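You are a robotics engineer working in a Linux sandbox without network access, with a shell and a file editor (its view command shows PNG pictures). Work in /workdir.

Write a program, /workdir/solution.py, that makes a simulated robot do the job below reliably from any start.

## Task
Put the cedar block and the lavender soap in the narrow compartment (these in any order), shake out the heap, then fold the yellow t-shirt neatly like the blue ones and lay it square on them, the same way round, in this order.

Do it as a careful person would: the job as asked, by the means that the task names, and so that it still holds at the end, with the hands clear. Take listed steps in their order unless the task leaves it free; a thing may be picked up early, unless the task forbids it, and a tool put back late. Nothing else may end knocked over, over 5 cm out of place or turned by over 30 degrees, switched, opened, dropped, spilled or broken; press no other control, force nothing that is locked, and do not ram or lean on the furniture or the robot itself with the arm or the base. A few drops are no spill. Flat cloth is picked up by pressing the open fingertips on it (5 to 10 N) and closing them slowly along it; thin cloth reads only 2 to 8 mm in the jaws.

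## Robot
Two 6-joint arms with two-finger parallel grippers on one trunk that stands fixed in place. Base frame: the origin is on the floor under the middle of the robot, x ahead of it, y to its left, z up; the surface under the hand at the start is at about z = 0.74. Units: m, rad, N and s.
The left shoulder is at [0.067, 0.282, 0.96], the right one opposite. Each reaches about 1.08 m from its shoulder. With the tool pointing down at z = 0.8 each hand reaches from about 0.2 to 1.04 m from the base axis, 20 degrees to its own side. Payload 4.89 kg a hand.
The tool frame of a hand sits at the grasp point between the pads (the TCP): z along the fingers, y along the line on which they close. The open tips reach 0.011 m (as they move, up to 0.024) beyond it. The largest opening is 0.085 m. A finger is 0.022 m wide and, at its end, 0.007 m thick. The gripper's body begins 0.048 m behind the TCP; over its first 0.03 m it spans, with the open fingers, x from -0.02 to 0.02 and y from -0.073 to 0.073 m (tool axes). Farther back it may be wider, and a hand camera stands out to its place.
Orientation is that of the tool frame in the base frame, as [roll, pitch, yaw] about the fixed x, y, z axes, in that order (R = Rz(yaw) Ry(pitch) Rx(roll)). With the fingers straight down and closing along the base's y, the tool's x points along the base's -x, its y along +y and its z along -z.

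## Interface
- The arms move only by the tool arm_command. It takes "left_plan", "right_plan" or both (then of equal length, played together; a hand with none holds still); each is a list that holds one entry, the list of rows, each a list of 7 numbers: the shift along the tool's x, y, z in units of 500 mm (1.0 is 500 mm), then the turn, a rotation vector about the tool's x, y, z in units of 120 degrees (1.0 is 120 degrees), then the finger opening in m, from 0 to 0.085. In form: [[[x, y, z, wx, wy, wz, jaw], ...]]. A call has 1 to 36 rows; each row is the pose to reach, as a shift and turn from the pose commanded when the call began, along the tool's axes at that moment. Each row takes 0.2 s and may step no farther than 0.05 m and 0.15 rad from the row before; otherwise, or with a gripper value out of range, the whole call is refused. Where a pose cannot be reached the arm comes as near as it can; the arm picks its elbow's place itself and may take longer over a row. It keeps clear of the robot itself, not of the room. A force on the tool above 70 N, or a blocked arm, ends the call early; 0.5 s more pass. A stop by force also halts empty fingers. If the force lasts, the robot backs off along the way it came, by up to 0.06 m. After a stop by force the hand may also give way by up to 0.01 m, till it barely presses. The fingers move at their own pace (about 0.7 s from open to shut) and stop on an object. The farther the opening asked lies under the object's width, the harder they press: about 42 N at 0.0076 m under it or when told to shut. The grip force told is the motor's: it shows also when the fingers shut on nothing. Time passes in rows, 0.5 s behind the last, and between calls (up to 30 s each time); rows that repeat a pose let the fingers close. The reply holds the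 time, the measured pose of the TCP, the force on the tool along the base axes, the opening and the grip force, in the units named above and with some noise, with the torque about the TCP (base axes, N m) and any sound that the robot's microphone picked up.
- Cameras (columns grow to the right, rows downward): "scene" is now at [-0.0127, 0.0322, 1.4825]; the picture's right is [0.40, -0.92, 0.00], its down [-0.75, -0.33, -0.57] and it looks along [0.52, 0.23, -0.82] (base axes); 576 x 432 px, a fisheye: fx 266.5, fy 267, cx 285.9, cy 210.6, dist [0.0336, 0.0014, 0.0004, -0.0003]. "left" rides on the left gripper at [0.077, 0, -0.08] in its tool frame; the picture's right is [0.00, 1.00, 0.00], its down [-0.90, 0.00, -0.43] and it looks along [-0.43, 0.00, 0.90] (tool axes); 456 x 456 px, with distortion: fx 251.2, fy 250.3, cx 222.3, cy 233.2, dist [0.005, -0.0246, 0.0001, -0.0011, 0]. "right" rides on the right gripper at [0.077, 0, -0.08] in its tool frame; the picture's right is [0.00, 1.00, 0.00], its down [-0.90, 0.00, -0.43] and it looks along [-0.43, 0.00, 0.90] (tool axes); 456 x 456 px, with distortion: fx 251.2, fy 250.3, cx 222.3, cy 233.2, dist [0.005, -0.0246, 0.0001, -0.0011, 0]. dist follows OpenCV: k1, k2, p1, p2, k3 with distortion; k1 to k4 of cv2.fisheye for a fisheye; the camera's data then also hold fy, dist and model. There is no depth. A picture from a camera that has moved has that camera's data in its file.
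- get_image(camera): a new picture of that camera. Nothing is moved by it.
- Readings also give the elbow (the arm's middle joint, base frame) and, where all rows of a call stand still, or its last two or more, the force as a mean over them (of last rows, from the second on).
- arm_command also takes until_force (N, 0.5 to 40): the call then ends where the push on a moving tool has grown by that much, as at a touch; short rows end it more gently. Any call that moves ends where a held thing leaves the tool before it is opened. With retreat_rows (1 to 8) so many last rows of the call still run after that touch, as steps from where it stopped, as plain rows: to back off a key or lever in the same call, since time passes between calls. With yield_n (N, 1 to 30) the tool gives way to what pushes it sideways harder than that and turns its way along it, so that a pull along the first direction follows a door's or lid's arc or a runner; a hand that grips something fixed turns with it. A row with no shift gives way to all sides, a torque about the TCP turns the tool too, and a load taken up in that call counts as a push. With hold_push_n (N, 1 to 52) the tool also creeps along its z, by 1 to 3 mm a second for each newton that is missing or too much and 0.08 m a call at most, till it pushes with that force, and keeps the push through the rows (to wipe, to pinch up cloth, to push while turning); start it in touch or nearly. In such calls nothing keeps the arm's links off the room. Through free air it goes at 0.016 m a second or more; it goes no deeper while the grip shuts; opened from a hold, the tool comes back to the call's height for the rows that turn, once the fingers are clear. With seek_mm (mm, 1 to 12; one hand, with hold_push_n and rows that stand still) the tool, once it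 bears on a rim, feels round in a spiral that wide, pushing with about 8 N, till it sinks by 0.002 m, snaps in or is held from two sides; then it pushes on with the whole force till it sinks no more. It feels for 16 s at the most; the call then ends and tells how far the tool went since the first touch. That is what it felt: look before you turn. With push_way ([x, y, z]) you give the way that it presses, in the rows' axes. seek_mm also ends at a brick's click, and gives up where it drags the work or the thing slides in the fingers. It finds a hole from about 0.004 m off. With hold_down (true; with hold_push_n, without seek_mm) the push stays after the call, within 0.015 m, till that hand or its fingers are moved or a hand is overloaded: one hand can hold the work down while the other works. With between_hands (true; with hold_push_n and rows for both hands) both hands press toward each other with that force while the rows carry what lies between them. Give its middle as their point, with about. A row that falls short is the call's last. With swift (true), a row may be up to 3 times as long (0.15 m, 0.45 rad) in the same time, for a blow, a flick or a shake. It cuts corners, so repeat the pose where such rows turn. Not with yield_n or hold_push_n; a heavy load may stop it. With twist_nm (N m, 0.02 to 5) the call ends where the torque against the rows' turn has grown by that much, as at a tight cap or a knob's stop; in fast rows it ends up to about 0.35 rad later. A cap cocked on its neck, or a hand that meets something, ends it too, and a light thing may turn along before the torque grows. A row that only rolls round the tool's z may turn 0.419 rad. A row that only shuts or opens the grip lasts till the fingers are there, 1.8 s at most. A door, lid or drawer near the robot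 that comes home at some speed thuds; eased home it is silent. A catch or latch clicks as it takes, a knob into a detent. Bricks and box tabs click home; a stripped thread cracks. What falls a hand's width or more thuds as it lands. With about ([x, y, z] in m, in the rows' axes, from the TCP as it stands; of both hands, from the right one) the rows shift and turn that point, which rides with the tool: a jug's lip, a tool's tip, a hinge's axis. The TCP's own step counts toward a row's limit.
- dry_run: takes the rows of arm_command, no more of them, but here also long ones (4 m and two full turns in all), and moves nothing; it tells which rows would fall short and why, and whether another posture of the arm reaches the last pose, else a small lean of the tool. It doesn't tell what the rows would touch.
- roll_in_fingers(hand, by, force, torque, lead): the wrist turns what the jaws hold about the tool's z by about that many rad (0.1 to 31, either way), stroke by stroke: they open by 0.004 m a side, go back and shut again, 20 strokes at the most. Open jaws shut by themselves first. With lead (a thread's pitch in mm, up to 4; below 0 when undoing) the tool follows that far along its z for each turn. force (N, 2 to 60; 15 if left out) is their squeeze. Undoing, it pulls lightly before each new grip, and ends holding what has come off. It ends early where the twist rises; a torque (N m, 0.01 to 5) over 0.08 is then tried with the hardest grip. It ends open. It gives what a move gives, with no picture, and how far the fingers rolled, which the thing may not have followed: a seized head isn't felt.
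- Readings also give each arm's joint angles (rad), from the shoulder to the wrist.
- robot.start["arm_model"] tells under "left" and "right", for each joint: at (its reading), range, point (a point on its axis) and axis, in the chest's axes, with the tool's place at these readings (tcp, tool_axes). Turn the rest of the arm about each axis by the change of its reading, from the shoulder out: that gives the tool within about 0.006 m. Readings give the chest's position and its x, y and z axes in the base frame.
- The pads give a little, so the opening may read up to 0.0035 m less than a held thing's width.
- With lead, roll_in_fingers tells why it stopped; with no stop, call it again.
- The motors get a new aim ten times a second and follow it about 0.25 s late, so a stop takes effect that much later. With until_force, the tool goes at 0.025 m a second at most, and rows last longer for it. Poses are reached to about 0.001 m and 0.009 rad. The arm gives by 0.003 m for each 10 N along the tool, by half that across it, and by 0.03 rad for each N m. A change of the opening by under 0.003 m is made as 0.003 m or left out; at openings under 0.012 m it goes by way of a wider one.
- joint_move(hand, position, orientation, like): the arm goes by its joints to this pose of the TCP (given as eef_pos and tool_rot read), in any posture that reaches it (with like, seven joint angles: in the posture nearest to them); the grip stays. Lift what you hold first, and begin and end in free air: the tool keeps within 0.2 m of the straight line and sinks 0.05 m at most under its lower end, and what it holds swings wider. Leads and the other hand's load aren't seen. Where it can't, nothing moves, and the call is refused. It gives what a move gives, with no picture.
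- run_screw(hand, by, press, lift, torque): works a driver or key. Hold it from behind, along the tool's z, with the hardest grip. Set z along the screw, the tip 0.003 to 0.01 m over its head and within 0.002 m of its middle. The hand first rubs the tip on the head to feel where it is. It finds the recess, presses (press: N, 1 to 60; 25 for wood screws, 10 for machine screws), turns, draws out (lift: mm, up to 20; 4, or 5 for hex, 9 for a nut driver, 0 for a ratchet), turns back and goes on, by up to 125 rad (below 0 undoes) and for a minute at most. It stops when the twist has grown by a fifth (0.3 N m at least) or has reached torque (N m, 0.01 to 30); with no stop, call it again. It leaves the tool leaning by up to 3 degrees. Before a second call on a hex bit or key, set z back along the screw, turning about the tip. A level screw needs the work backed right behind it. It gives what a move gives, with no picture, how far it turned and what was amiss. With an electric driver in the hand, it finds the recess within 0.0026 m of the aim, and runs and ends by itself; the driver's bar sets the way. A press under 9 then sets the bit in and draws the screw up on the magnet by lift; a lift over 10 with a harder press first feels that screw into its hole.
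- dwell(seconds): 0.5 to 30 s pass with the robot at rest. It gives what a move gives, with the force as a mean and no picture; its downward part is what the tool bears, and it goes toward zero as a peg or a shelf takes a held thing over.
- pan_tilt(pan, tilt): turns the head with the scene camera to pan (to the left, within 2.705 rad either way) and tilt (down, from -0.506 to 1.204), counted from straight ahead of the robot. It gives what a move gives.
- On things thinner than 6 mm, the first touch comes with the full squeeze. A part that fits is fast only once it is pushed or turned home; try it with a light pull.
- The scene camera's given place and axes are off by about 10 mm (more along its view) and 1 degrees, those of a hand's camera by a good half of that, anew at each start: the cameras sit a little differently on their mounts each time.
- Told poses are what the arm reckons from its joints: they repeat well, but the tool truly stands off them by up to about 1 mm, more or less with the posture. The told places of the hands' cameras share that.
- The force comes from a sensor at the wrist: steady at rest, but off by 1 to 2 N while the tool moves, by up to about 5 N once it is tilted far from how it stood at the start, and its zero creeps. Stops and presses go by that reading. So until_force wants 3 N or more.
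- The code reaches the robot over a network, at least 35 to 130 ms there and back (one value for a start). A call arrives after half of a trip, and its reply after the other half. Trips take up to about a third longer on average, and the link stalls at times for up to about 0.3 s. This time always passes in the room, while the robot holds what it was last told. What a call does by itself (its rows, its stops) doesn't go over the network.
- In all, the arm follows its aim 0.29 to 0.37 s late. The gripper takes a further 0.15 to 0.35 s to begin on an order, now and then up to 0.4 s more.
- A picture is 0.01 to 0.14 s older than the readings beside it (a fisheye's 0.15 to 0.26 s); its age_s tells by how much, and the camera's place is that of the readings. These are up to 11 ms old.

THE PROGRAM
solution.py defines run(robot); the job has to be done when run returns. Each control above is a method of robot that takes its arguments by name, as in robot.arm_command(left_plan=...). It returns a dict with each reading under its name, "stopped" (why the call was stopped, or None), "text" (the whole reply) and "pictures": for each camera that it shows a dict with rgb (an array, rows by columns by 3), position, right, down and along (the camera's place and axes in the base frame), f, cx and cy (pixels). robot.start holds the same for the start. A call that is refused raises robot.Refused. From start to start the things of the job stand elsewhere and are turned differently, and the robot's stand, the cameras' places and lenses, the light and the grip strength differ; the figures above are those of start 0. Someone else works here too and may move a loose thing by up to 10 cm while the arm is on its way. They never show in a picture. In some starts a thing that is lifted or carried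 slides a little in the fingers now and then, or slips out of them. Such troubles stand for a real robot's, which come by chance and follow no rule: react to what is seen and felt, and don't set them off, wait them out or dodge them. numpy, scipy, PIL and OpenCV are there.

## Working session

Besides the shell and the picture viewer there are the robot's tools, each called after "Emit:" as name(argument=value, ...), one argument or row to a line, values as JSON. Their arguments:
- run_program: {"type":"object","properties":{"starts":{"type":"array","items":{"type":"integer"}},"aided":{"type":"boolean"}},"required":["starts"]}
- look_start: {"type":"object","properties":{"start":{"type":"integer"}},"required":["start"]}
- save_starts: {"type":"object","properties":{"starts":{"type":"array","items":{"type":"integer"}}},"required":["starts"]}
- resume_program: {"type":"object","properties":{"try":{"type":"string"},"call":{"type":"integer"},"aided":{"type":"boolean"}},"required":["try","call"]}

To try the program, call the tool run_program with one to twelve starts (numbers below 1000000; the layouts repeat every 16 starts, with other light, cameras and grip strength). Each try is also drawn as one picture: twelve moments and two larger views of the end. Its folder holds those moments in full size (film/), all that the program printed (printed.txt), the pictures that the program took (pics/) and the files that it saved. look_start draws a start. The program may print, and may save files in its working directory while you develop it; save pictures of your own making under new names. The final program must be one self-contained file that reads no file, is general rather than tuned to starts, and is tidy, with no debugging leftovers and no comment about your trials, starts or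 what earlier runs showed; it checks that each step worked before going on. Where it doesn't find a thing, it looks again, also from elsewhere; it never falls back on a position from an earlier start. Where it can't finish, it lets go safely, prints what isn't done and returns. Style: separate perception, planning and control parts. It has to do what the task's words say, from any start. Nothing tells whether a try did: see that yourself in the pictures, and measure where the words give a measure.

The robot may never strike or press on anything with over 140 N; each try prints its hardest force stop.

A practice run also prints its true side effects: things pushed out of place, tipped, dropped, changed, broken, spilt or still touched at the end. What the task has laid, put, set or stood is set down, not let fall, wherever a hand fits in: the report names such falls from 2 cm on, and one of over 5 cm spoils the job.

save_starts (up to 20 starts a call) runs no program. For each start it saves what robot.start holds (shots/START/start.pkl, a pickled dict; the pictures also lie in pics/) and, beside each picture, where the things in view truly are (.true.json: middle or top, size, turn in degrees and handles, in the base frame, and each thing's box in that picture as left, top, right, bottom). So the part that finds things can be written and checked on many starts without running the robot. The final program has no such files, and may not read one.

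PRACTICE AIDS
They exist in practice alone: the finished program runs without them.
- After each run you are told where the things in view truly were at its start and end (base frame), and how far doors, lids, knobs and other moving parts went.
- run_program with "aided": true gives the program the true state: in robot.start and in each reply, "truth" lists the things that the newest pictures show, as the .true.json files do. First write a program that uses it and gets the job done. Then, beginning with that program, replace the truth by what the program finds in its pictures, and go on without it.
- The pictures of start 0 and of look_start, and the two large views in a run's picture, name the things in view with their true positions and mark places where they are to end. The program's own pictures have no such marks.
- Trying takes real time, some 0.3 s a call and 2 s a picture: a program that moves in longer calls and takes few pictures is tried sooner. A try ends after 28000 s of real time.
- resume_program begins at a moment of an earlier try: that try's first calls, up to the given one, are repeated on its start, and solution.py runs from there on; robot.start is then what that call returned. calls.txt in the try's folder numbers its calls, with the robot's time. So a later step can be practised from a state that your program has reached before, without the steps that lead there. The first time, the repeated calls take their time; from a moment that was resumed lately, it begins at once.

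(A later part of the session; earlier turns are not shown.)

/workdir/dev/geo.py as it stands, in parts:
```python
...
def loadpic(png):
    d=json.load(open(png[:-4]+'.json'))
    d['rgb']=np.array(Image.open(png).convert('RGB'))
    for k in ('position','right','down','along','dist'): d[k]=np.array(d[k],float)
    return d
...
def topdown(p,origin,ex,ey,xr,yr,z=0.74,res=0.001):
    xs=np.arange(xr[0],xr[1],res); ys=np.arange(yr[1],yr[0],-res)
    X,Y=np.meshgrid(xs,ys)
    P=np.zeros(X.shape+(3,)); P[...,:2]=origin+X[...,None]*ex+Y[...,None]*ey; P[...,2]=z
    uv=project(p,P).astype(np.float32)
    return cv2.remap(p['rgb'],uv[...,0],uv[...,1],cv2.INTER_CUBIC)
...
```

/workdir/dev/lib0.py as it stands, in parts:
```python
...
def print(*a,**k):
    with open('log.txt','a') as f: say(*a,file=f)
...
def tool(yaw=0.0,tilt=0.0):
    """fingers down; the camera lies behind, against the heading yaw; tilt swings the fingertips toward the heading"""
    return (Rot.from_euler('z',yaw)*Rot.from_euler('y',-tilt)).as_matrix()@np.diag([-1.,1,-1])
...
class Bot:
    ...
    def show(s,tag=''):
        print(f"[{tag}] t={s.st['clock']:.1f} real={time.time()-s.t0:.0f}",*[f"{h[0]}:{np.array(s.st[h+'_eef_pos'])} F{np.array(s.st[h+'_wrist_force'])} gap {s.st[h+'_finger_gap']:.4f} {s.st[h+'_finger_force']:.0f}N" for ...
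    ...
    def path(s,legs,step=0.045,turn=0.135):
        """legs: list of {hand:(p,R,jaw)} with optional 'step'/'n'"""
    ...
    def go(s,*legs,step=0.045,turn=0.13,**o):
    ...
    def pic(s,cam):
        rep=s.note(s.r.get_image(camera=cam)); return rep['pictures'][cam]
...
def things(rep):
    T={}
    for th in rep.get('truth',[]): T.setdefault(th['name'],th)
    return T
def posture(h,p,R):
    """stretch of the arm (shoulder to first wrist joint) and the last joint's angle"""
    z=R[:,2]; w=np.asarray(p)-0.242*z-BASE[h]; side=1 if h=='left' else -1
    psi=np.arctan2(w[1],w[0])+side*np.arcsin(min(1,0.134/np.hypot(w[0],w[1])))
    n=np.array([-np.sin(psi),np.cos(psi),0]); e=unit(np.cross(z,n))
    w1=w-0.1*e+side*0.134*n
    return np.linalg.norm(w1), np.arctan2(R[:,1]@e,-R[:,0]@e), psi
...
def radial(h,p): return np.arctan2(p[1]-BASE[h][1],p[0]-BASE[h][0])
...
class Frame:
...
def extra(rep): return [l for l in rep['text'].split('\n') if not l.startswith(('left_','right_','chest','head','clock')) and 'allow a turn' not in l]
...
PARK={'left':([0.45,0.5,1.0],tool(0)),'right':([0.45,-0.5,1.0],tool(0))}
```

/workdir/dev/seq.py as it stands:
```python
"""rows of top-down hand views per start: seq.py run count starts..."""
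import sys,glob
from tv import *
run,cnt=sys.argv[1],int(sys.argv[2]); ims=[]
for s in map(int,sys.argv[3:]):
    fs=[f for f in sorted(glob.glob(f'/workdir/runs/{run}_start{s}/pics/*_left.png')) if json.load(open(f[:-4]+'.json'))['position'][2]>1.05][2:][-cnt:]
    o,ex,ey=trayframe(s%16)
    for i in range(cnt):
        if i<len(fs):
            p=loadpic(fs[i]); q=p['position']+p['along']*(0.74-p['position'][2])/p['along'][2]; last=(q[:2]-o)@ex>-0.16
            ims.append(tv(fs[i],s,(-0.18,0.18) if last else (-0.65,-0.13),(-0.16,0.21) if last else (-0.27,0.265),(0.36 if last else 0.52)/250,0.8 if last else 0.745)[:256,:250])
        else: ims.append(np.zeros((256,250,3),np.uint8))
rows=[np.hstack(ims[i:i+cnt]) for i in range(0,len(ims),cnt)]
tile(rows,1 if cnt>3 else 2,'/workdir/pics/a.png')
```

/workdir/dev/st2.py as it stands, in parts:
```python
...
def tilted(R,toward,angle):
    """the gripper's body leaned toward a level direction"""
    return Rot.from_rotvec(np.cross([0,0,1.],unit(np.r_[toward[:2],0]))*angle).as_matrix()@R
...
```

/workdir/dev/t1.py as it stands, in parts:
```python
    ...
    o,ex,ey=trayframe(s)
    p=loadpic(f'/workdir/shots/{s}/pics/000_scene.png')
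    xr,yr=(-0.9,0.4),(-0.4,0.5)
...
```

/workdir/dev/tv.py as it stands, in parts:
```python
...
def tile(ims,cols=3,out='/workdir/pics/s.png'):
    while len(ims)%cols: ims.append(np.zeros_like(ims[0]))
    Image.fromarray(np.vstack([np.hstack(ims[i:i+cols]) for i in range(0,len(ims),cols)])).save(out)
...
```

```bash
cd /workdir/dev; cat geo.py tv.py mock.py edges.py; cat /tmp/t.py; ls ../shots/0 ../shots/0/pics; cat ../shots/0/pics/*scene.true.json | head -c 5000
```

```text
import json,pickle,numpy as np,cv2
from PIL import Image
def loadpic(png):
    d=json.load(open(png[:-4]+'.json'))
    d['rgb']=np.array(Image.open(png).convert('RGB'))
    for k in ('position','right','down','along','dist'): d[k]=np.array(d[k],float)
    return d
def project(p,P):
    P=np.asarray(P,float)
    d=P-p['position']
    x,y,z=d@p['right'],d@p['down'],d@p['along']
    k=p['dist']
    if p['model']=='fisheye':
        r=np.hypot(x,y)+1e-12; t=np.arctan2(r,z); t2=t*t
        td=t*(1+t2*(k[0]+t2*(k[1]+t2*(k[2]+t2*k[3]))))
        a,b=td*x/r,td*y/r
    else:
        z=np.maximum(z,1e-4); a,b=x/z,y/z; r2=np.minimum(a*a+b*b,2.5)
        s=1+r2*(k[0]+r2*(k[1]+r2*k[4]))
        a,b=a*s+2*k[2]*a*b+k[3]*(r2+2*a*a), b*s+k[2]*(r2+2*b*b)+2*k[3]*a*b
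    return np.stack([p['f']*a+p['cx'],p['fy']*b+p['cy']],-1)
def topdown(p,origin,ex,ey,xr,yr,z=0.74,res=0.001):
    xs=np.arange(xr[0],xr[1],res); ys=np.arange(yr[1],yr[0],-res)
    X,Y=np.meshgrid(xs,ys)
    P=np.zeros(X.shape+(3,)); P[...,:2]=origin+X[...,None]*ex+Y[...,None]*ey; P[...,2]=z
    uv=project(p,P).astype(np.float32)
    return cv2.remap(p['rgb'],uv[...,0],uv[...,1],cv2.INTER_CUBIC)
def grid(im,xr,yr,res,step=0.1):
    im=im.copy()
    for x in np.arange(np.ceil(xr[0]/step)*step,xr[1],step):
        c=int(round((x-xr[0])/res)); 
        if c<im.shape[1]: im[::4,c]=(255,0,0); cv2.putText(im,f'{x:.2f}',(c+2,12),0,0.4,(255,0,0),1)
    for y in np.arange(np.ceil(yr[0]/step)*step,yr[1],step):
        r=int(round((yr[1]-y)/res))
        if r<im.shape[0]: im[r,::4]=(255,0,0); cv2.putText(im,f'{y:.2f}',(2,r-2),0,0.4,(255,0,0),1)
    return im
def truth(s):
    t=json.load(open(f'/workdir/shots/{s}/pics/000_scene.true.json'))
    T={}
    for th in t['things']: T.setdefault(th['name'],th)
    return T
def trayframe(s):
    tr=truth(s)['wardrobe tray']; a=np.radians(tr['yaw'])
    return np.array(tr['centre'][:2]),np.array([np.cos(a),np.sin(a)]),np.array([-np.sin(a),np.cos(a)])
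"""top-down views in tray coordinates: tv.py run cam index [starts]"""
import sys,glob,re
from geo import *
def tv(f,s,xr=(-0.8,-0.05),yr=(-0.35,0.42),res=0.0017,z=0.743):
    o,ex,ey=trayframe(s%16); im=grid(topdown(loadpic(f),o,ex,ey,xr,yr,z=z,res=res),xr,yr,res)
    cv2.putText(im,f'{s} '+f.split('/')[-1][:-4],(40,im.shape[0]-6),0,0.5,(0,0,255),1); return im
def tile(ims,cols=3,out='/workdir/pics/s.png'):
    while len(ims)%cols: ims.append(np.zeros_like(ims[0]))
    Image.fromarray(np.vstack([np.hstack(ims[i:i+cols]) for i in range(0,len(ims),cols)])).save(out)
if __name__=='__main__':
    ims=[]
    for d in sorted(glob.glob(f'/workdir/runs/{sys.argv[1]}_*'),key=lambda d:int(re.findall(r'start(\d+)',d)[0])):
        s=int(re.findall(r'start(\d+)',d)[0])
        if len(sys.argv)>4 and str(s) not in sys.argv[4:]: continue
        fs=sorted(glob.glob(f'{d}/pics/*_{sys.argv[2]}.png'))
        for i in sys.argv[3].split(','): ims.append(tv(fs[int(i)],s))
    tile(ims)
"""kinematic stand-in for the robot: checks rows and reach, for finding plain programming errors"""
import sys,pickle,json,numpy as np
from scipy.spatial.transform import Rotation as Rot
import lib0
class Mock:
    class Refused(Exception): pass
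    def __init__(s,n):
        s.start=pickle.load(open(f'/workdir/shots/{n}/start.pkl','rb'))
        s.start['truth']=json.load(open(f'/workdir/shots/{n}/pics/000_scene.true.json'))['things']
        s.st=dict(s.start); s.n=0
    def arm_command(s,**k):
        s.n+=1
        for h in ('left','right'):
            if h+'_plan' not in k: continue
            rows=k[h+'_plan'][0]; assert 1<=len(rows)<=36
            p0=np.array(s.st[h+'_eef_pos']); R0=Rot.from_euler('xyz',s.st[h+'_tool_rot']).as_matrix(); pp,RR=p0,R0
            m=3 if k.get('swift') else 1; worst=0
            for r in rows:
                p=p0+R0@np.array(r[:3])*0.5; R=R0@Rot.from_rotvec(np.array(r[3:6])*np.radians(120)).as_matrix()
                assert np.linalg.norm(p-pp)<=0.05*m+1e-9 and Rot.from_matrix(RR.T@R).magnitude()<=0.15*m+1e-9 and 0<=r[6]<=0.085,(s.n,h,r)
                st,j6,_=lib0.posture(h,p,R); worst=max(worst,st)
                if abs(j6)>2.95: print('!! joint6',s.n,h,j6)
                pp,RR=p,R
            if worst>0.814: print('!! reach',s.n,h,round(worst,3))
            s.st[h+'_eef_pos']=list(pp); s.st[h+'_tool_rot']=list(Rot.from_matrix(RR).as_euler('xyz')); s.st[h+'_finger_gap']=max(0.003,rows[-1][6])
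        s.st['clock']+=0.2*len(rows)+0.5
        return dict(s.st)
    def get_image(s,camera): return dict(s.st)
    def pan_tilt(s,pan,tilt): return dict(s.st)
    def dwell(s,seconds): return dict(s.st)
if __name__=='__main__':
    import io,contextlib
    ns={}; exec(open('/workdir/solution.py').read(),ns); ns['print']=print
    for n in map(int,sys.argv[1:]):
        m=Mock(n); f=io.StringIO()
        with contextlib.redirect_stdout(f): ns['run'](m)
        print(n,'clock',round(m.st['clock'],1),[l for l in f.getvalue().split('\n') if l.startswith(('!!','lay'))])
from geo import *
import lib0
from lib0 import posture,lean,tool,radial
from scipy.ndimage import gaussian_filter
res=0.002; xr=(-0.7,-0.16); yr=(-0.34,-0.15)
out=[]
for s in range(16):
    o,ex,ey=trayframe(s); r=[]
    for cam in ('left','scene'):
        im=topdown(loadpic(f'/workdir/shots/{s}/pics/000_{cam}.png'),o,ex,ey,xr,yr,res=res).astype(float)
        g=gaussian_filter(im[...,1],1.0); d=g[:-2]-g[2:]; d[(im[2:,:,1]<3)|(im[:-2,:,1]<3)]=0; d=np.clip(d,0,25)
        xs=np.arange(xr[0],xr[1],res)[:d.shape[1]]; best=(0,)
        for y0 in np.arange(-0.31,-0.17,0.002):
            for k in np.arange(-0.1,0.1,0.005):
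                rows=np.clip(np.round((yr[1]-(y0+k*(xs+0.4)))/res-1).astype(int),0,d.shape[0]-1)
                sc=d[rows,np.arange(len(xs))].mean()
                if sc>best[0]: best=(sc,y0,k)
        r.append(best)
    e=r[0] if r[0][0]>8 else r[1]
    def ymax(h,x,tilt):
        for y in np.arange(0.45,-0.4,-0.005):
            p=np.r_[o+x*ex+y*ey,0.765]
            if posture(h,p,tool(radial(h,p),tilt))[0]<=0.805: return y
        return -9
    def xmin(h,y,tilt):
        for x in np.arange(-0.8,0,0.005):
            p=np.r_[o+x*ex+y*ey,0.765]
            if posture(h,p,tool(radial(h,p),tilt))[0]<=0.805: return x
    ed=lambda x:e[1]+e[2]*(x+0.4)
    print(s,[tuple(np.round(q,3)) for q in r][0][0],'edge %.3f %.3f'%(ed(-0.57),ed(-0.2)),'scene %.3f'%r[1][1],'| left room at x=-.55 tilt0/.4/.9: %.2f %.2f %.2f'%tuple(ymax('left',-0.55,t)-ed(-0.55) for t in (0,.4,.9)),'| right xmin y=-.1: %.2f %.2f'%tuple(xmin('right',-0.1,t) for t in (0,.4)),'room x=-.25: %.2f %.2f'%tuple(ymax('right',-0.25,t)-ed(-0.25) for t in (0,.4)))
    out.append((round(e[1],3),round(e[2],3)))
print([(float(a),float(b)) for a,b in out])
import sys; sys.path.insert(0,'/workdir/dev')
import builtins, pickle, json, numpy as np
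from geo import loadpic
import mock
ns={}; exec(open('/workdir/solution.py').read(),ns); ns['print']=builtins.print
pic=loadpic('/workdir/runs/006_start1/pics/046_left.png')
m=mock.Mock(1); F=ns['Frame'](ns['things'](m.start)); G=ns['TableFrame'](F,1)
pts=ns['yellow_points'](pic,G); L=ns['Lay'](pts,G)
import io,contextlib
for n in (0,1,4,13,7,8,5,2):
    m=mock.Mock(n); m.start['pictures']; m.get_image=lambda camera,m=m: {**m.st}
    F=ns['Frame'](ns['things'](m.start))
    for t in m.start['truth']:
        if t['name']=='yellow t-shirt': y=t
    B=ns['stageB']; seq=iter([pts-[0,0.19-0.0]+[0,0.19-0.03],pts[pts[:,1]>0.14]-[0,0.13],pts[(pts[:,1]>0.14)&(pts[:,1]<0.32)]-[0,0.13],pts[(pts[:,1]>0.14)&(pts[:,1]<0.32)&(pts[:,0]>-0.38)]-[0,0.13]])
    def sB(b,F,B=B,y=y):
        B(b,F); y['own_corners']=[list(F(*q,0.742)) for q in ((-0.545,0.01),(-0.4,0.25),(-0.18,0.22),(-0.335,-0.167))]
    ns['stageB']=sB; ns['yellow_points']=lambda p,G: next(seq)
    f=io.StringIO()
    with contextlib.redirect_stdout(f): ns['run'](m)
    ns['stageB']=B
    t=f.getvalue(); print(n,round(m.st['clock']),[l for l in t.split('\n') if l.startswith(('!!','lay'))], t[t.find('Traceback'):] if 'Traceback' in t else '')
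../shots/0:
pics
start.pkl

../shots/0/pics:
000_left.json
000_left.png
000_left.true.json
000_right.json
000_right.png
000_right.true.json
000_scene.json
000_scene.png
000_scene.true.json
{"time_s": 0.0, "things": [{"name": "cedar block", "centre": [0.618, 0.112, 0.75], "size": [0.05, 0.032, 0.02], "yaw": 67.0, "tilt": 0, "foot_top_z": [0.74, 0.76], "box": [323, 181, 339, 196]}, {"name": "narrow compartment", "top": [0.392, -0.102, 0.745], "size": [0.25, 0.052], "yaw": -132.0}, {"name": "lavender soap", "centre": [0.545, 0.067, 0.75], "size": [0.052, 0.034, 0.02], "yaw": 77.0, "tilt": 0, "foot_top_z": [0.74, 0.76], "box": [329, 199, 346, 216]}, {"name": "yellow t-shirt", "centre": [0.794, 0.017, 0.772], "corners": [[0.818, 0.137, 0.743], [0.762, 0.126, 0.744], [0.74, -0.098, 0.748], [0.83, -0.085, 0.742]], "top_z": 0.851, "own_corners": [[0.736, 0.072, 0.741], [0.792, 0.025, 0.741], [0.755, -0.086, 0.741], [0.812, 0.11, 0.741]], "lies_open": 0.21, "neck": [0.834, -0.059, 0.745], "box": [338, 138, 395, 186]}, {"name": "folded blue t-shirt", "centre": [0.514, -0.208, 0.776], "size": [0.189, 0.229, 0.021], "yaw": -131.0, "tilt": 0, "foot_top_z": [0.766, 0.787], "box": [375, 208, 446, 276]}, {"name": "folded blue t-shirt", "centre": [0.52, -0.217, 0.755], "size": [0.189, 0.229, 0.021], "yaw": -132.0, "tilt": 0, "foot_top_z": [0.743, 0.767], "box": [374, 232, 444, 278]}, {"name": "wardrobe tray", "centre": [0.493, -0.192, 0.755], "size": [0.27, 0.34, 0.03], "yaw": -132.0, "tilt": 0, "foot_top_z": [0.74, 0.77], "box": [341, 196, 463, 308]}, {"name": "battery pack", "centre": [1.007, -0.418, 0.807], "size": [0.052, 0.051, 0.053], "yaw": -42.0, "tilt": 90, "foot_top_z": [0.781, 0.832], "box": [460, 153, 477, 169]}]}
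```

View /workdir/start0/pics/000_scene.png

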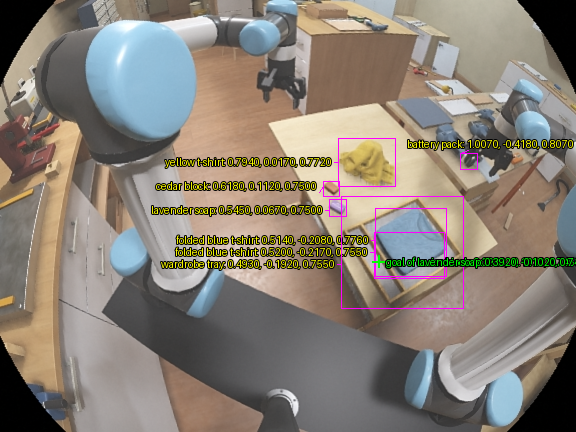

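```bash
cd /workdir; ls runs/011_start0 runs/011_start0/pics runs/011_start0/film; cat runs/011_start0/log.txt | cut -c1-260
```

```text
runs/011_start0:
calls.txt
film
film.png
log.txt
pics
printed.txt
solution.py

runs/011_start0/film:
00_0s.png
01_14s.png
02_22s.png
03_42s.png
04_57s.png
05_71s.png
06_91s.png
07_106s.png
08_124s.png
09_147s.png
10_157s.png
11_167s.png

runs/011_start0/pics:
000_left.json
000_left.png
000_right.json
000_right.png
000_scene.json
000_scene.png
003_scene.json
003_scene.png
005_left.json
005_left.png
007_left.json
007_left.png
016_scene.json
016_scene.png
018_left.json
018_left.png
020_left.json
020_left.png
041_left.json
041_left.png
042_scene.json
042_scene.png
051_scene.json
051_scene.png
059_left.json
059_left.png
071_left.json
071_left.png
083_left.json
083_left.png
091_scene.json
091_scene.png
093_scene.json
093_scene.png
099_left.json
099_left.png
100_scene.json
100_scene.png
[grip] t=9.9 real=19 l:[0.544 0.067 0.765] F[-0.3 -0.1  0.3] gap 0.0522 42N r:[ 0.677 -0.319  1.018] F[-1.4  0.6  0.4] gap 0.0851 0N None
[grip] t=23.6 real=43 l:[0.618 0.112 0.765] F[ 0.2 -0.5  0.4] gap 0.0500 42N r:[ 0.677 -0.319  1.018] F[-1.5  1.   0.2] gap 0.0851 0N None
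[above] t=32.3 real=56 l:[0.813 0.116 0.902] F[-0.4 -0.1 -0.4] gap 0.0304 0N r:[ 0.766 -0.089  0.902] F[-0.1  0.9  0.4] gap 0.0364 0N None
[pre] t=34.7 real=71 l:[0.814 0.116 0.771] F[ 0.1 -0.2  0.2] gap 0.0304 0N r:[ 0.766 -0.09   0.771] F[-0.9  1.3  0.4] gap 0.0364 0N None
[touch] t=36.4 real=95 l:[0.815 0.116 0.768] F[-0.7  0.3  7.3] gap 0.0304 1N r:[ 0.767 -0.09   0.765] F[-1.1 -0.8  7.5] gap 0.0367 0N None
[]
[shut] t=42.2 real=231 l:[0.815 0.116 0.769] F[-0.4  0.2  7.1] gap 0.0028 15N r:[ 0.767 -0.089  0.766] F[-1.6 -0.3  7.3] gap 0.0038 42N None
[]
[lift] t=45.3 real=315 l:[0.72  0.314 1.147] F[-0.3 -1.8 -0.1] gap 0.0024 13N r:[ 0.721 -0.115  1.146] F[-0.6  3.1  0.2] gap 0.0038 42N None
lay from [-0.66 -0.02] [-0.454  0.357]
[out] t=48.5 real=375 l:[0.919 0.313 1.06 ] F[ 0.  -1.1 -0.1] gap 0.0024 13N r:[ 1.062 -0.096  1.06 ] F[4.3 4.3 5. ] gap 0.0038 41N None
[]
[laid] t=51.6 real=430 l:[0.581 0.175 0.773] F[ 0.5 -0.1  0.7] gap 0.0024 13N r:[ 0.78  -0.208  0.776] F[0.2 1.6 0.1] gap 0.0038 41N None
[]
[open] t=53.1 real=453 l:[0.581 0.175 0.773] F[ 0.2 -0.1  0.1] gap 0.0304 0N r:[ 0.78  -0.208  0.776] F[ 0.1  1.4 -0.5] gap 0.0301 0N None
[view] t=56.5 real=472 l:[0.794 0.093 1.075] F[ 0.   0.2 -0.6] gap 0.0851 0N r:[ 0.451 -0.5    1.001] F[-0.9  0.6  0.4] gap 0.0301 0N None
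   shirt [array([-0.573,  0.01 ,  0.742]), array([-0.442,  0.289,  0.747]), array([-0.183,  0.218,  0.752]), array([-0.355, -0.177,  0.755]), array([-0.358,  0.079,  0.768])] open 0.66 top 0.78
[pre] t=62.6 real=489 l:[0.86  0.207 0.769] F[ 0.  -0.2  0. ] gap 0.0395 0N r:[0.645 0.178 0.771] F[-1.2  1.   0.4] gap 0.0301 0N None
[touch] t=64.4 real=510 l:[0.861 0.206 0.764] F[-1.1 -1.3  8.6] gap 0.0399 1N r:[0.645 0.178 0.767] F[-1.9  0.8  7.5] gap 0.0301 1N None
[]
[shut] t=67.1 real=544 l:[0.862 0.206 0.766] F[ 0.8 -1.9  6.6] gap 0.0032 42N r:[0.645 0.178 0.768] F[-0.2  0.5  6.4] gap 0.0032 41N None
[]
[lift] t=70.6 real=584 l:[0.689 0.281 1.305] F[-2.9 -3.2 -2.5] gap 0.0032 41N r:[0.503 0.092 1.177] F[2.1 3.7 1.1] gap 0.0028 42N None
[shake] t=74.3 real=624 l:[0.69  0.281 1.311] F[-3.7 -3.1 -2.3] gap 0.0032 42N r:[0.503 0.094 1.181] F[1.9 3.5 2.2] gap 0.0028 42N None
   shirt [array([-0.51 , -0.147,  1.295]), array([-0.517, -0.112,  1.012]), array([-0.44 , -0.151,  0.832]), array([-0.202, -0.203,  1.18 ]), array([-0.25 , -0.144,  0.96 ])] open 0.14 top 1.315
lay from 0.40000000000000013
[laid] t=83.4 real=727 l:[0.768 0.273 0.775] F[-1.6 -2.1 -0.1] gap 0.0032 42N r:[0.552 0.072 0.776] F[ 1.9  2.  -0.2] gap 0.0028 41N None
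[]
[open] t=85.1 real=742 l:[0.769 0.274 0.775] F[ 0.3 -0.2  0.2] gap 0.0444 0N r:[0.55  0.072 0.775] F[-0.3  0.2  0.3] gap 0.0451 0N None
   shirt [array([-0.537, -0.132,  0.742]), array([-0.569,  0.159,  0.752]), array([-0.308,  0.172,  0.741]), array([-0.214, -0.174,  0.767]), array([-0.171,  0.068,  0.742])] open 0.84 top 0.779
   lay both hem [-0.57   0.193] ang 6.1 width 0.302 length 0.407 area 0.1243 near [-0.145 -0.149 -0.151 -0.151 -0.153 -0.154 -0.154 -0.205 -0.212 -0.112] far [0.15  0.149 0.151 0.151 0.153 0.182 0.198 0.196 0.156 0.105]
[pre] t=97.3 real=774 l:[0.747 0.276 0.77 ] F[ 0.1 -0.3 -0.2] gap 0.0409 0N r:[0.529 0.089 0.769] F[-0.7  0.6  0.7] gap 0.0451 0N None
[touch] t=99.0 real=788 l:[0.748 0.275 0.764] F[-0.6 -1.6  7.1] gap 0.0413 2N r:[0.53  0.089 0.764] F[-1.9  0.1  5.7] gap 0.0455 1N None
[]
[shut] t=102.1 real=820 l:[0.748 0.275 0.766] F[0.8 0.3 7.3] gap 0.0035 42N r:[0.53  0.089 0.767] F[-0.1  0.5  6.2] gap 0.0035 42N None
[]
flap -1 material {'left': (0.035, np.float64(0.11339952592789738)), 'right': (np.float64(0.3160999327923173), np.float64(0.16227464743007194))}
[folded] t=105.6 real=857 l:[0.738 0.307 0.772] F[ 1.2  0.4 -0.7] gap 0.0032 42N r:[0.575 0.071 0.773] F[-0.9  3.2 -1.4] gap 0.0035 42N None
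[]
STOP stopped in row 1 (right hand): the force on the tool passed its limit at 70 N (the readings are from after the stop); the commanded pose is now the measured one
[open] t=106.7 real=871 l:[0.738 0.309 0.773] F[1.1 0.6 2.2] gap 0.0409 0N r:[0.575 0.071 0.772] F[-1.5  3.8 -2. ] gap 0.0255 2N stopped in row 1 (right hand): the force on the tool passed its limit at 70 N (the readings are from after the stop); the commanded
   shirt [array([-0.553, -0.132,  0.77 ]), array([-0.559,  0.09 ,  0.753]), array([-0.295,  0.102,  0.741]), array([-0.228, -0.086,  0.761]), array([-0.16 , -0.05 ,  0.742])] open 0.72 top 0.778
   lay far hem [-0.569  0.111] ang 2.9 width 0.259 length 0.414 area 0.1069 near [-0.077 -0.087 -0.095 -0.101 -0.103 -0.104 -0.103 -0.105 -0.108 -0.106] far [0.162 0.16  0.16  0.16  0.16  0.162 0.208 0.204 0.188 0.126]
[pre] t=117.6 real=907 l:[0.899 0.151 0.77 ] F[-0.1  0.1  0.1] gap 0.0399 0N r:[ 0.747 -0.07   0.769] F[-1.8  0.6  0.3] gap 0.0430 0N None
[touch] t=119.3 real=922 l:[0.9   0.152 0.764] F[-0.7 -0.2  8.9] gap 0.0403 1N r:[ 0.747 -0.07   0.763] F[-3.  -0.1  8.2] gap 0.0437 2N None
['stops so far: 1, the hardest at 70 N']
[shut] t=121.4 real=945 l:[0.9   0.151 0.766] F[0.  1.1 6.1] gap 0.0028 42N r:[ 0.747 -0.069  0.766] F[-1.4  2.8  5.9] gap 0.0046 41N None
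['stops so far: 1, the hardest at 70 N']
flap 1 material {'left': (0.035, np.float64(0.12689880976384788)), 'right': (np.float64(0.30033452677399325), np.float64(0.1609216007763505))}
[folded] t=124.0 real=976 l:[0.834 0.209 0.773] F[-1.9 -1.7 -1. ] gap 0.0028 42N r:[0.625 0.041 0.772] F[0.6 0.5 2.1] gap 0.0038 42N None
['stops so far: 1, the hardest at 70 N']
[open] t=125.5 real=993 l:[0.834 0.209 0.773] F[-2.1 -1.3  1.3] gap 0.0399 0N r:[0.625 0.041 0.773] F[1.5 0.5 4.3] gap 0.0403 0N None
   shirt [array([-0.554, -0.12 ,  0.756]), array([-0.555, -0.041,  0.763]), array([-0.291, -0.052,  0.766]), array([-0.224, -0.094,  0.761]), array([-0.158, -0.056,  0.742])] open 0.53 top 0.798
   lay both hem [-0.574  0.117] ang -0.9 width 0.186 length 0.420 area 0.0749 near [-0.083 -0.084 -0.089 -0.095 -0.096 -0.096 -0.093 -0.094 -0.098 -0.097] far [0.078 0.084 0.091 0.095 0.096 0.094 0.089 0.092 0.094 0.095]
tops [np.float64(0.3993793239418019), np.float64(0.4008905635676614)] 0.4203482490247489 skew -0.004876461752724467
[pre] t=138.5 real=1030 l:[0.5   0.055 0.771] F[-0.1 -0.4 -0.2] gap 0.0451 0N r:[ 0.589 -0.038  0.771] F[-0.4  0.8  0.3] gap 0.0465 0N None
[touch] t=140.8 real=1050 l:[0.501 0.056 0.765] F[-0.7  0.7  6.6] gap 0.0455 1N r:[ 0.589 -0.038  0.766] F[0.3 0.3 6.4] gap 0.0451 1N None
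['stops so far: 1, the hardest at 70 N']
[shut] t=146.5 real=1109 l:[0.502 0.056 0.768] F[1.1 0.9 7.1] gap 0.0073 4N r:[ 0.589 -0.038  0.769] F[-0.3  0.4  7.9] gap 0.0032 13N None
['stops so far: 1, the hardest at 70 N']
[hang] t=153.7 real=1180 l:[ 0.631 -0.215  1.198] F[-0.8 -1.4 -1. ] gap 0.0046 41N r:[ 0.546 -0.326  1.199] F[-0.2  1.6  0.1] gap 0.0032 12N None
   shirt [array([-0.067,  0.172,  0.814]), array([0.055, 0.177, 0.78 ]), array([0.044, 0.158, 1.054]), array([-0.016,  0.146,  1.135]), array([0.021, 0.097, 1.173])] open 0.09 top 1.2
[half] t=156.5 real=1214 l:[ 0.459 -0.071  0.983] F[-0.2 -0.4 -0.4] gap 0.0046 42N r:[ 0.37  -0.174  0.982] F[0.1 1.5 0.2] gap 0.0032 12N None
   shirt [array([-0.082,  0.161,  0.784]), array([0.058, 0.172, 0.775]), array([ 0.035, -0.044,  0.848]), array([-0.008, -0.085,  0.915]), array([ 0.027, -0.136,  0.952])] open 0.4 top 0.983
[laid] t=159.4 real=1254 l:[ 0.601 -0.192  0.838] F[ 0.1 -0.4  0.3] gap 0.0046 42N r:[ 0.511 -0.295  0.839] F[-0.1  1.4  1.6] gap 0.0032 12N None
['stops so far: 1, the hardest at 70 N']
[open] t=160.9 real=1274 l:[ 0.601 -0.192  0.838] F[-0.1 -0.5  0. ] gap 0.0403 0N r:[ 0.511 -0.295  0.839] F[-0.5  1.2  1. ] gap 0.0399 0N None
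   shirt [array([-0.084,  0.158,  0.78 ]), array([0.056, 0.171, 0.775]), array([ 0.039, -0.004,  0.799]), array([-0.016,  0.089,  0.793]), array([0.026, 0.086, 0.831])] open 0.29 top 0.858
```

```bash
cd /workdir/dev; python seq.py 011 5 0 1 10 4
```

```text
(no output)
```

View /workdir/pics/a.png

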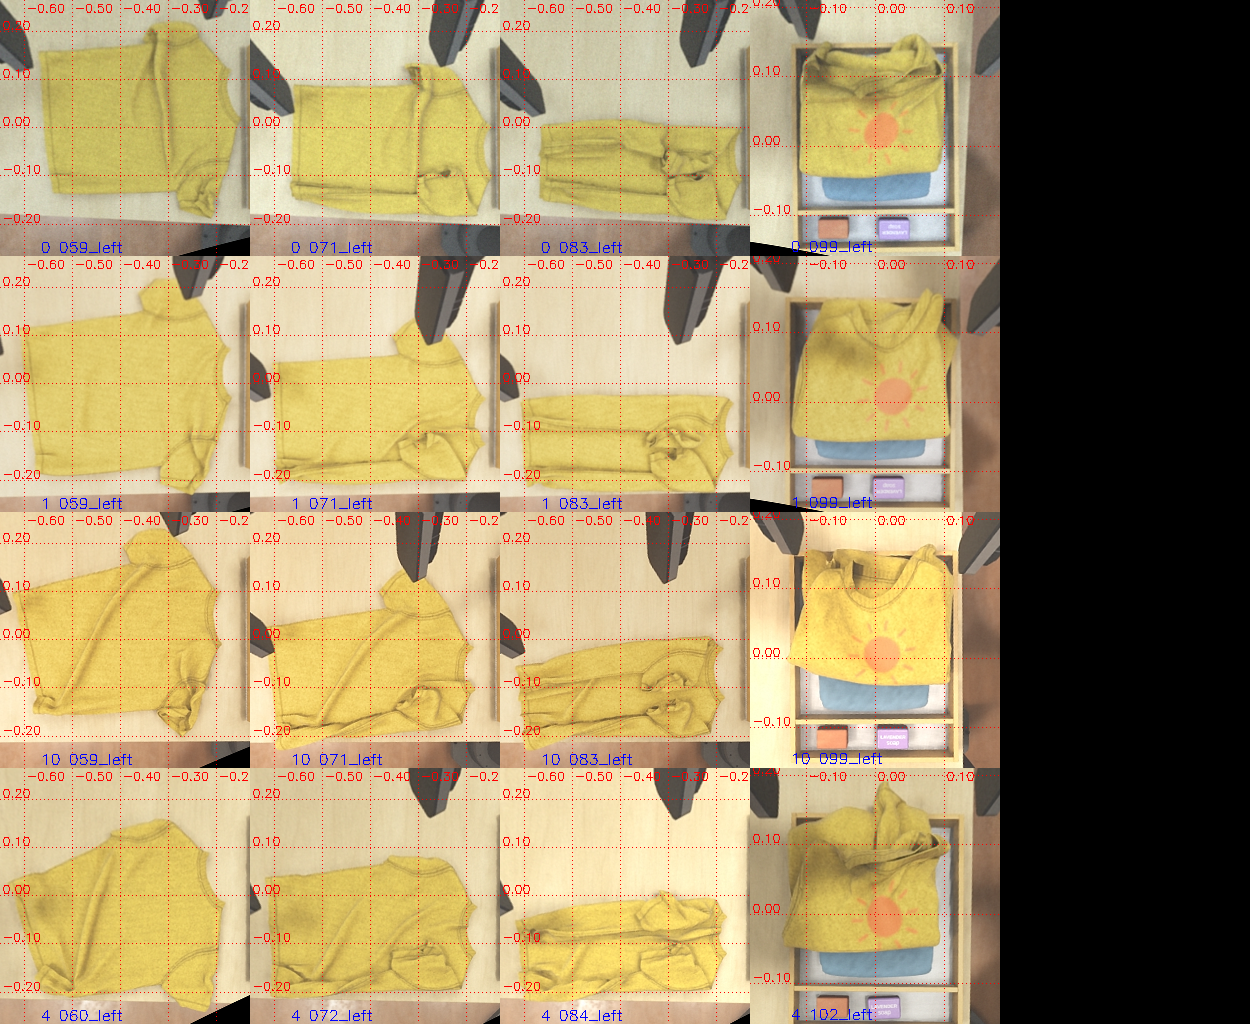

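View /workdir/runs/011_start1/film.png

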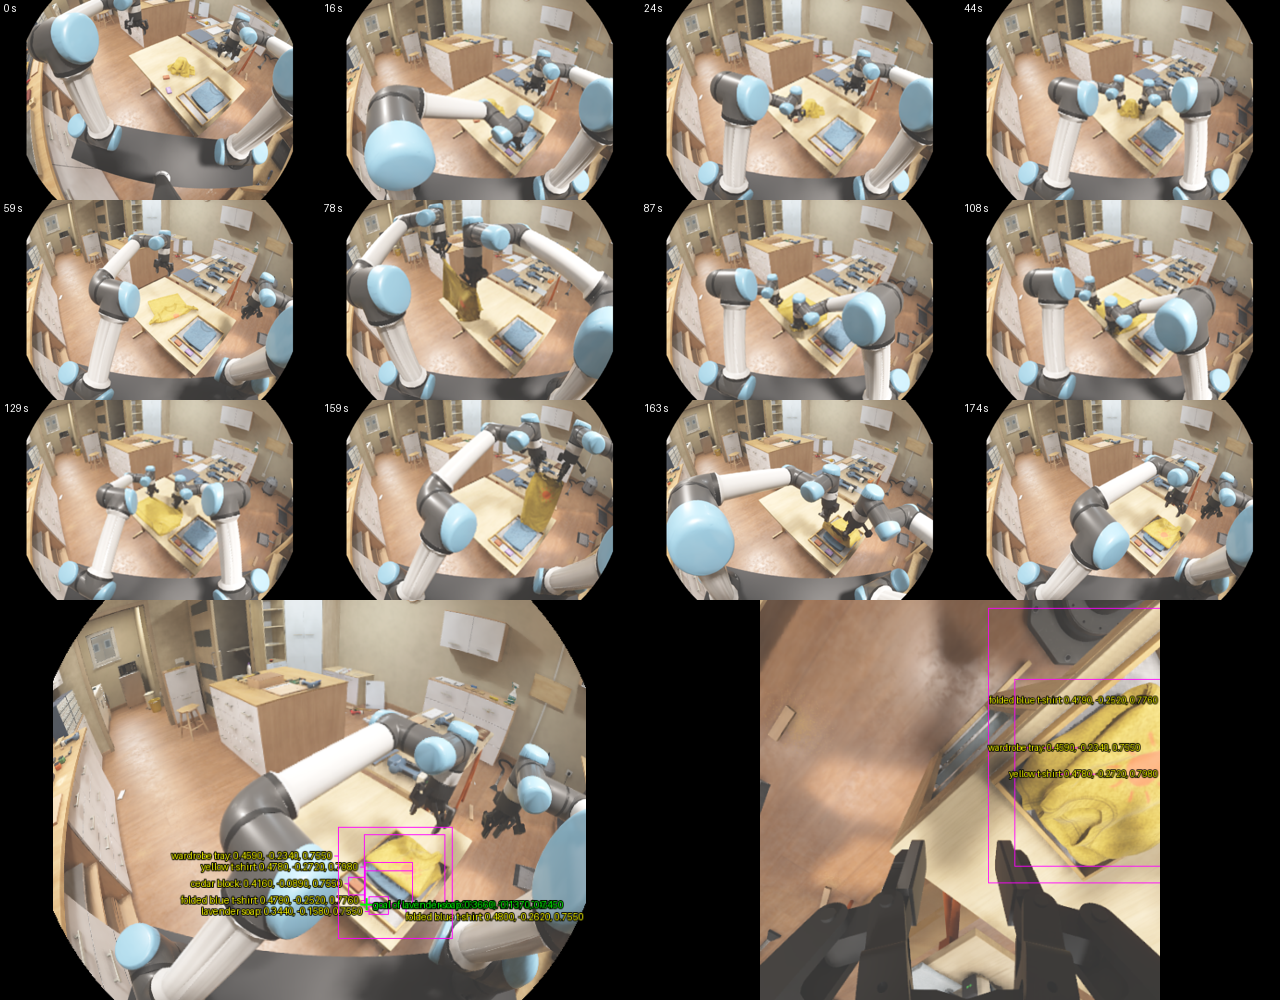

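```bash
cd /workdir/dev; cat > /tmp/a.py <<'E'
import sys; sys.path.insert(0,'/workdir/dev')
from geo import *
from tv import tile
ims=[]
for s in range(16):
    p=loadpic(f'/workdir/shots/{s}/pics/000_scene.png')
    im=topdown(p,np.zeros(2),np.array([0,-1.]),np.array([1.,0]),(-0.65,0.65),(0.15,1.3),z=0.77,res=0.004)
    cv2.putText(im,str(s),(4,16),0,0.6,(255,0,0),2); ims.append(im)
tile(ims,4)
E
python /tmp/a.py; python -c "
import cv2; print(cv2.__version__, hasattr(cv2,'SIFT_create'))
import pickle; s=pickle.load(open('/workdir/shots/0/start.pkl','rb')); print(s.keys()); print(s['arm_model']['left']); print(s['pictures']['left'].keys()); print(s['text'])"
```

```text
4.12.0 True
dict_keys(['stopped', 'text', 'clock', 'left_eef_pos', 'left_tool_rot', 'left_wrist_force', 'left_ft_torque', 'left_finger_gap', 'left_finger_force', 'left_joint angles', 'left_elbow', 'right_eef_pos', 'right_tool_rot', 'right_wrist_force', 'right_ft_torque', 'right_finger_gap', 'right_finger_force', 'right_joint angles', 'right_elbow', 'chest position', 'chest axes', 'head pan, tilt', 'pictures', 'arm_model'])
{'at': [-0.05428, 0.17733, 0.0, 1.61949, 1.79717, 1.57097, -0.05411], 'range': [[-2.96706, 2.96706], [-1.65806, 1.95477], [0.0, 0.0], [0.03491, 2.86234], [-1.15192, 4.76475], [-2.96706, 2.96706], [-3.05433, 3.05433]], 'point': [[0.06, 0.42, 0.0], [0.0675, 0.2822, 0.0], [0.0675, 0.2822, 0.0], [0.1352, 0.4171, 0.4183], [0.5167, 0.4378, 0.3305], [0.5236, 0.311, 0.3305], [0.6235, 0.3164, 0.2305]], 'axis': [[0.0, 0.0, -1.0], [-0.0542, 0.9985, 0.0], [0.0, 0.0, 0.0], [-0.0542, 0.9985, 0.0], [0.0542, -0.9985, 0.0], [0.9985, 0.0542, 0.0004], [-0.0004, -0.0003, 1.0]], 'slides': [False, False, False, False, False, False, False], 'tcp': [0.6235, 0.3164, 0.0885], 'tool_axes': [[-1.0, -0.0001, -0.0004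], [-0.0001, 1.0, 0.0003], [0.0004, 0.0003, -1.0]]}
dict_keys(['position', 'right', 'down', 'along', 'f', 'cx', 'cy', 'fy', 'dist', 'model', 'age_s', 'rgb'])
clock: 0.0
left_eef_pos: [0.6232, 0.3165, 1.0486]
left_tool_rot: [-3.142, 0.0, -3.141]
left_wrist_force: [0.0, 0.0, 0.0]
left_ft_torque: [0.0, 0.0, 0.0]
left_finger_gap: 0.0851
left_finger_force: 0.0
left_joint angles: [-0.054, 0.178, 0.0, 1.62, 1.798, 1.571, -0.054]
left_elbow: [0.1351, 0.4169, 1.3779]
right_eef_pos: [0.6776, -0.3184, 1.0183]
right_tool_rot: [-3.141, 0.002, -3.14]
right_wrist_force: [0.0, 0.0, 0.0]
right_ft_torque: [0.0, 0.0, 0.0]
right_finger_gap: 0.0851
right_finger_force: 0.1
right_joint angles: [-0.054, 0.318, 0.0, 1.52, 1.84, 1.571, -0.054]
right_elbow: [0.1931, -0.4202, 1.364]
chest position: [0.0001, -0.0001, 0.9598]
chest axes: [[1.0, 0.0004, 0.0], [-0.0004, 1.0, 0.0], [0.0, 0.0, 1.0]]
head pan, tilt: [0.414, 0.969]
```

View /workdir/pics/s.png

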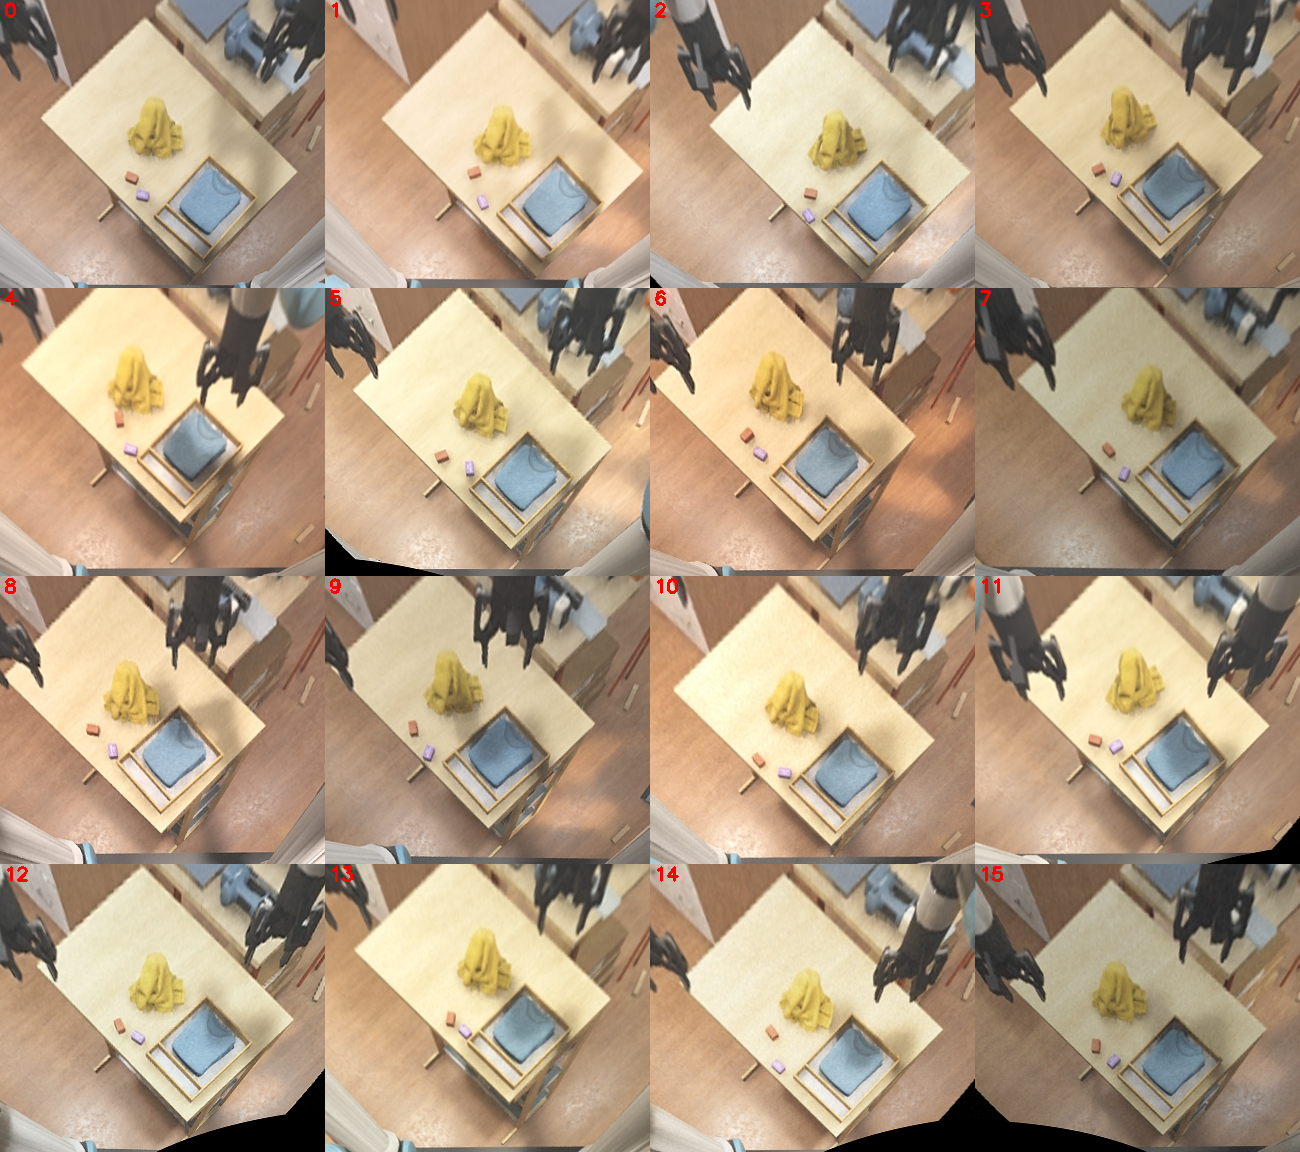

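```bash
cd /workdir/dev; cat > e9.py <<'E'
import json
def view2(h,q,height,turn=0.0,back=0.0):
    """camera above q"""
    r=radial(h,q); d=np.array([np.cos(r),np.sin(r),0]); yaw=r+turn; e=np.array([np.cos(yaw),np.sin(yaw),0])
    for bk in np.arange(back,0.6,0.01):
        cam=np.array([q[0],q[1],0.74+height])-d*bk
        R=Rot.from_rotvec(np.cross(d,[0,0,1.])*np.arctan2(bk,height)).as_matrix()@tool(yaw,-0.275); p=cam-R@[0.077,0,-0.08]
        if posture(h,p,R)[0]<0.80: break
    return p,R
def run(robot):
    b=Bot(robot); T=things(robot.start); F=Frame(T); heap=np.array(T['yellow t-shirt']['centre']); pile=np.array(T['folded blue t-shirt']['centre'])
    b.go({'right':(*PARK['right'],0.04)})
    mid=(heap+pile)/2
    for q,hh,turn,back in ((F(-0.25,-0.08,0),0.46,0,0),(mid,0.3,0,0.22),(pile,0.37,-1.2,0),(pile,0.37,1.2,0),(F(-0.02,-0.135,0),0.26,0.5,0),(F(-0.22,-0.12,0),0.28,0.3,0),(heap,0.36,0,0),(heap,0.36,-1.3,0.1)):
        b.go({'left':(*view2('left',q,hh,turn,back),0.085)}); b.pic('left'); b.show('view')
    rng=np.random.default_rng(int(abs(robot.start['pictures']['left']['f'])*1000))
    pl=np.array([0.62,0.12,1.05])
    for k in range(9):
        a=rng.uniform(-2.6,-1.3); d=np.array([np.cos(a),np.sin(a),0])
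        RL=tilted(tool(rng.uniform(-2.6,1.2)),-d,rng.uniform(-0.25,0.35)); RR=tilted(tool(rng.uniform(-1.0,2.6)),d,rng.uniform(-0.25,0.35)); op=rng.choice([0.04,0.0])
        b.go({'left':(pl,RL,op),'right':(pl+d*0.42,RR,op)})
        rep=b.go({'right':(pl+d*0.04,)},step=0.02)
        print('CLR',json.dumps({k:rep[k] for k in rep if k.startswith(('left_','right_'))}),rep['stopped'],extra(rep))
        b.go({'right':(pl+d*0.42,)})
E
cat lib0.py st2.py e9.py > ../solution.py
```

```text
(no output)
```

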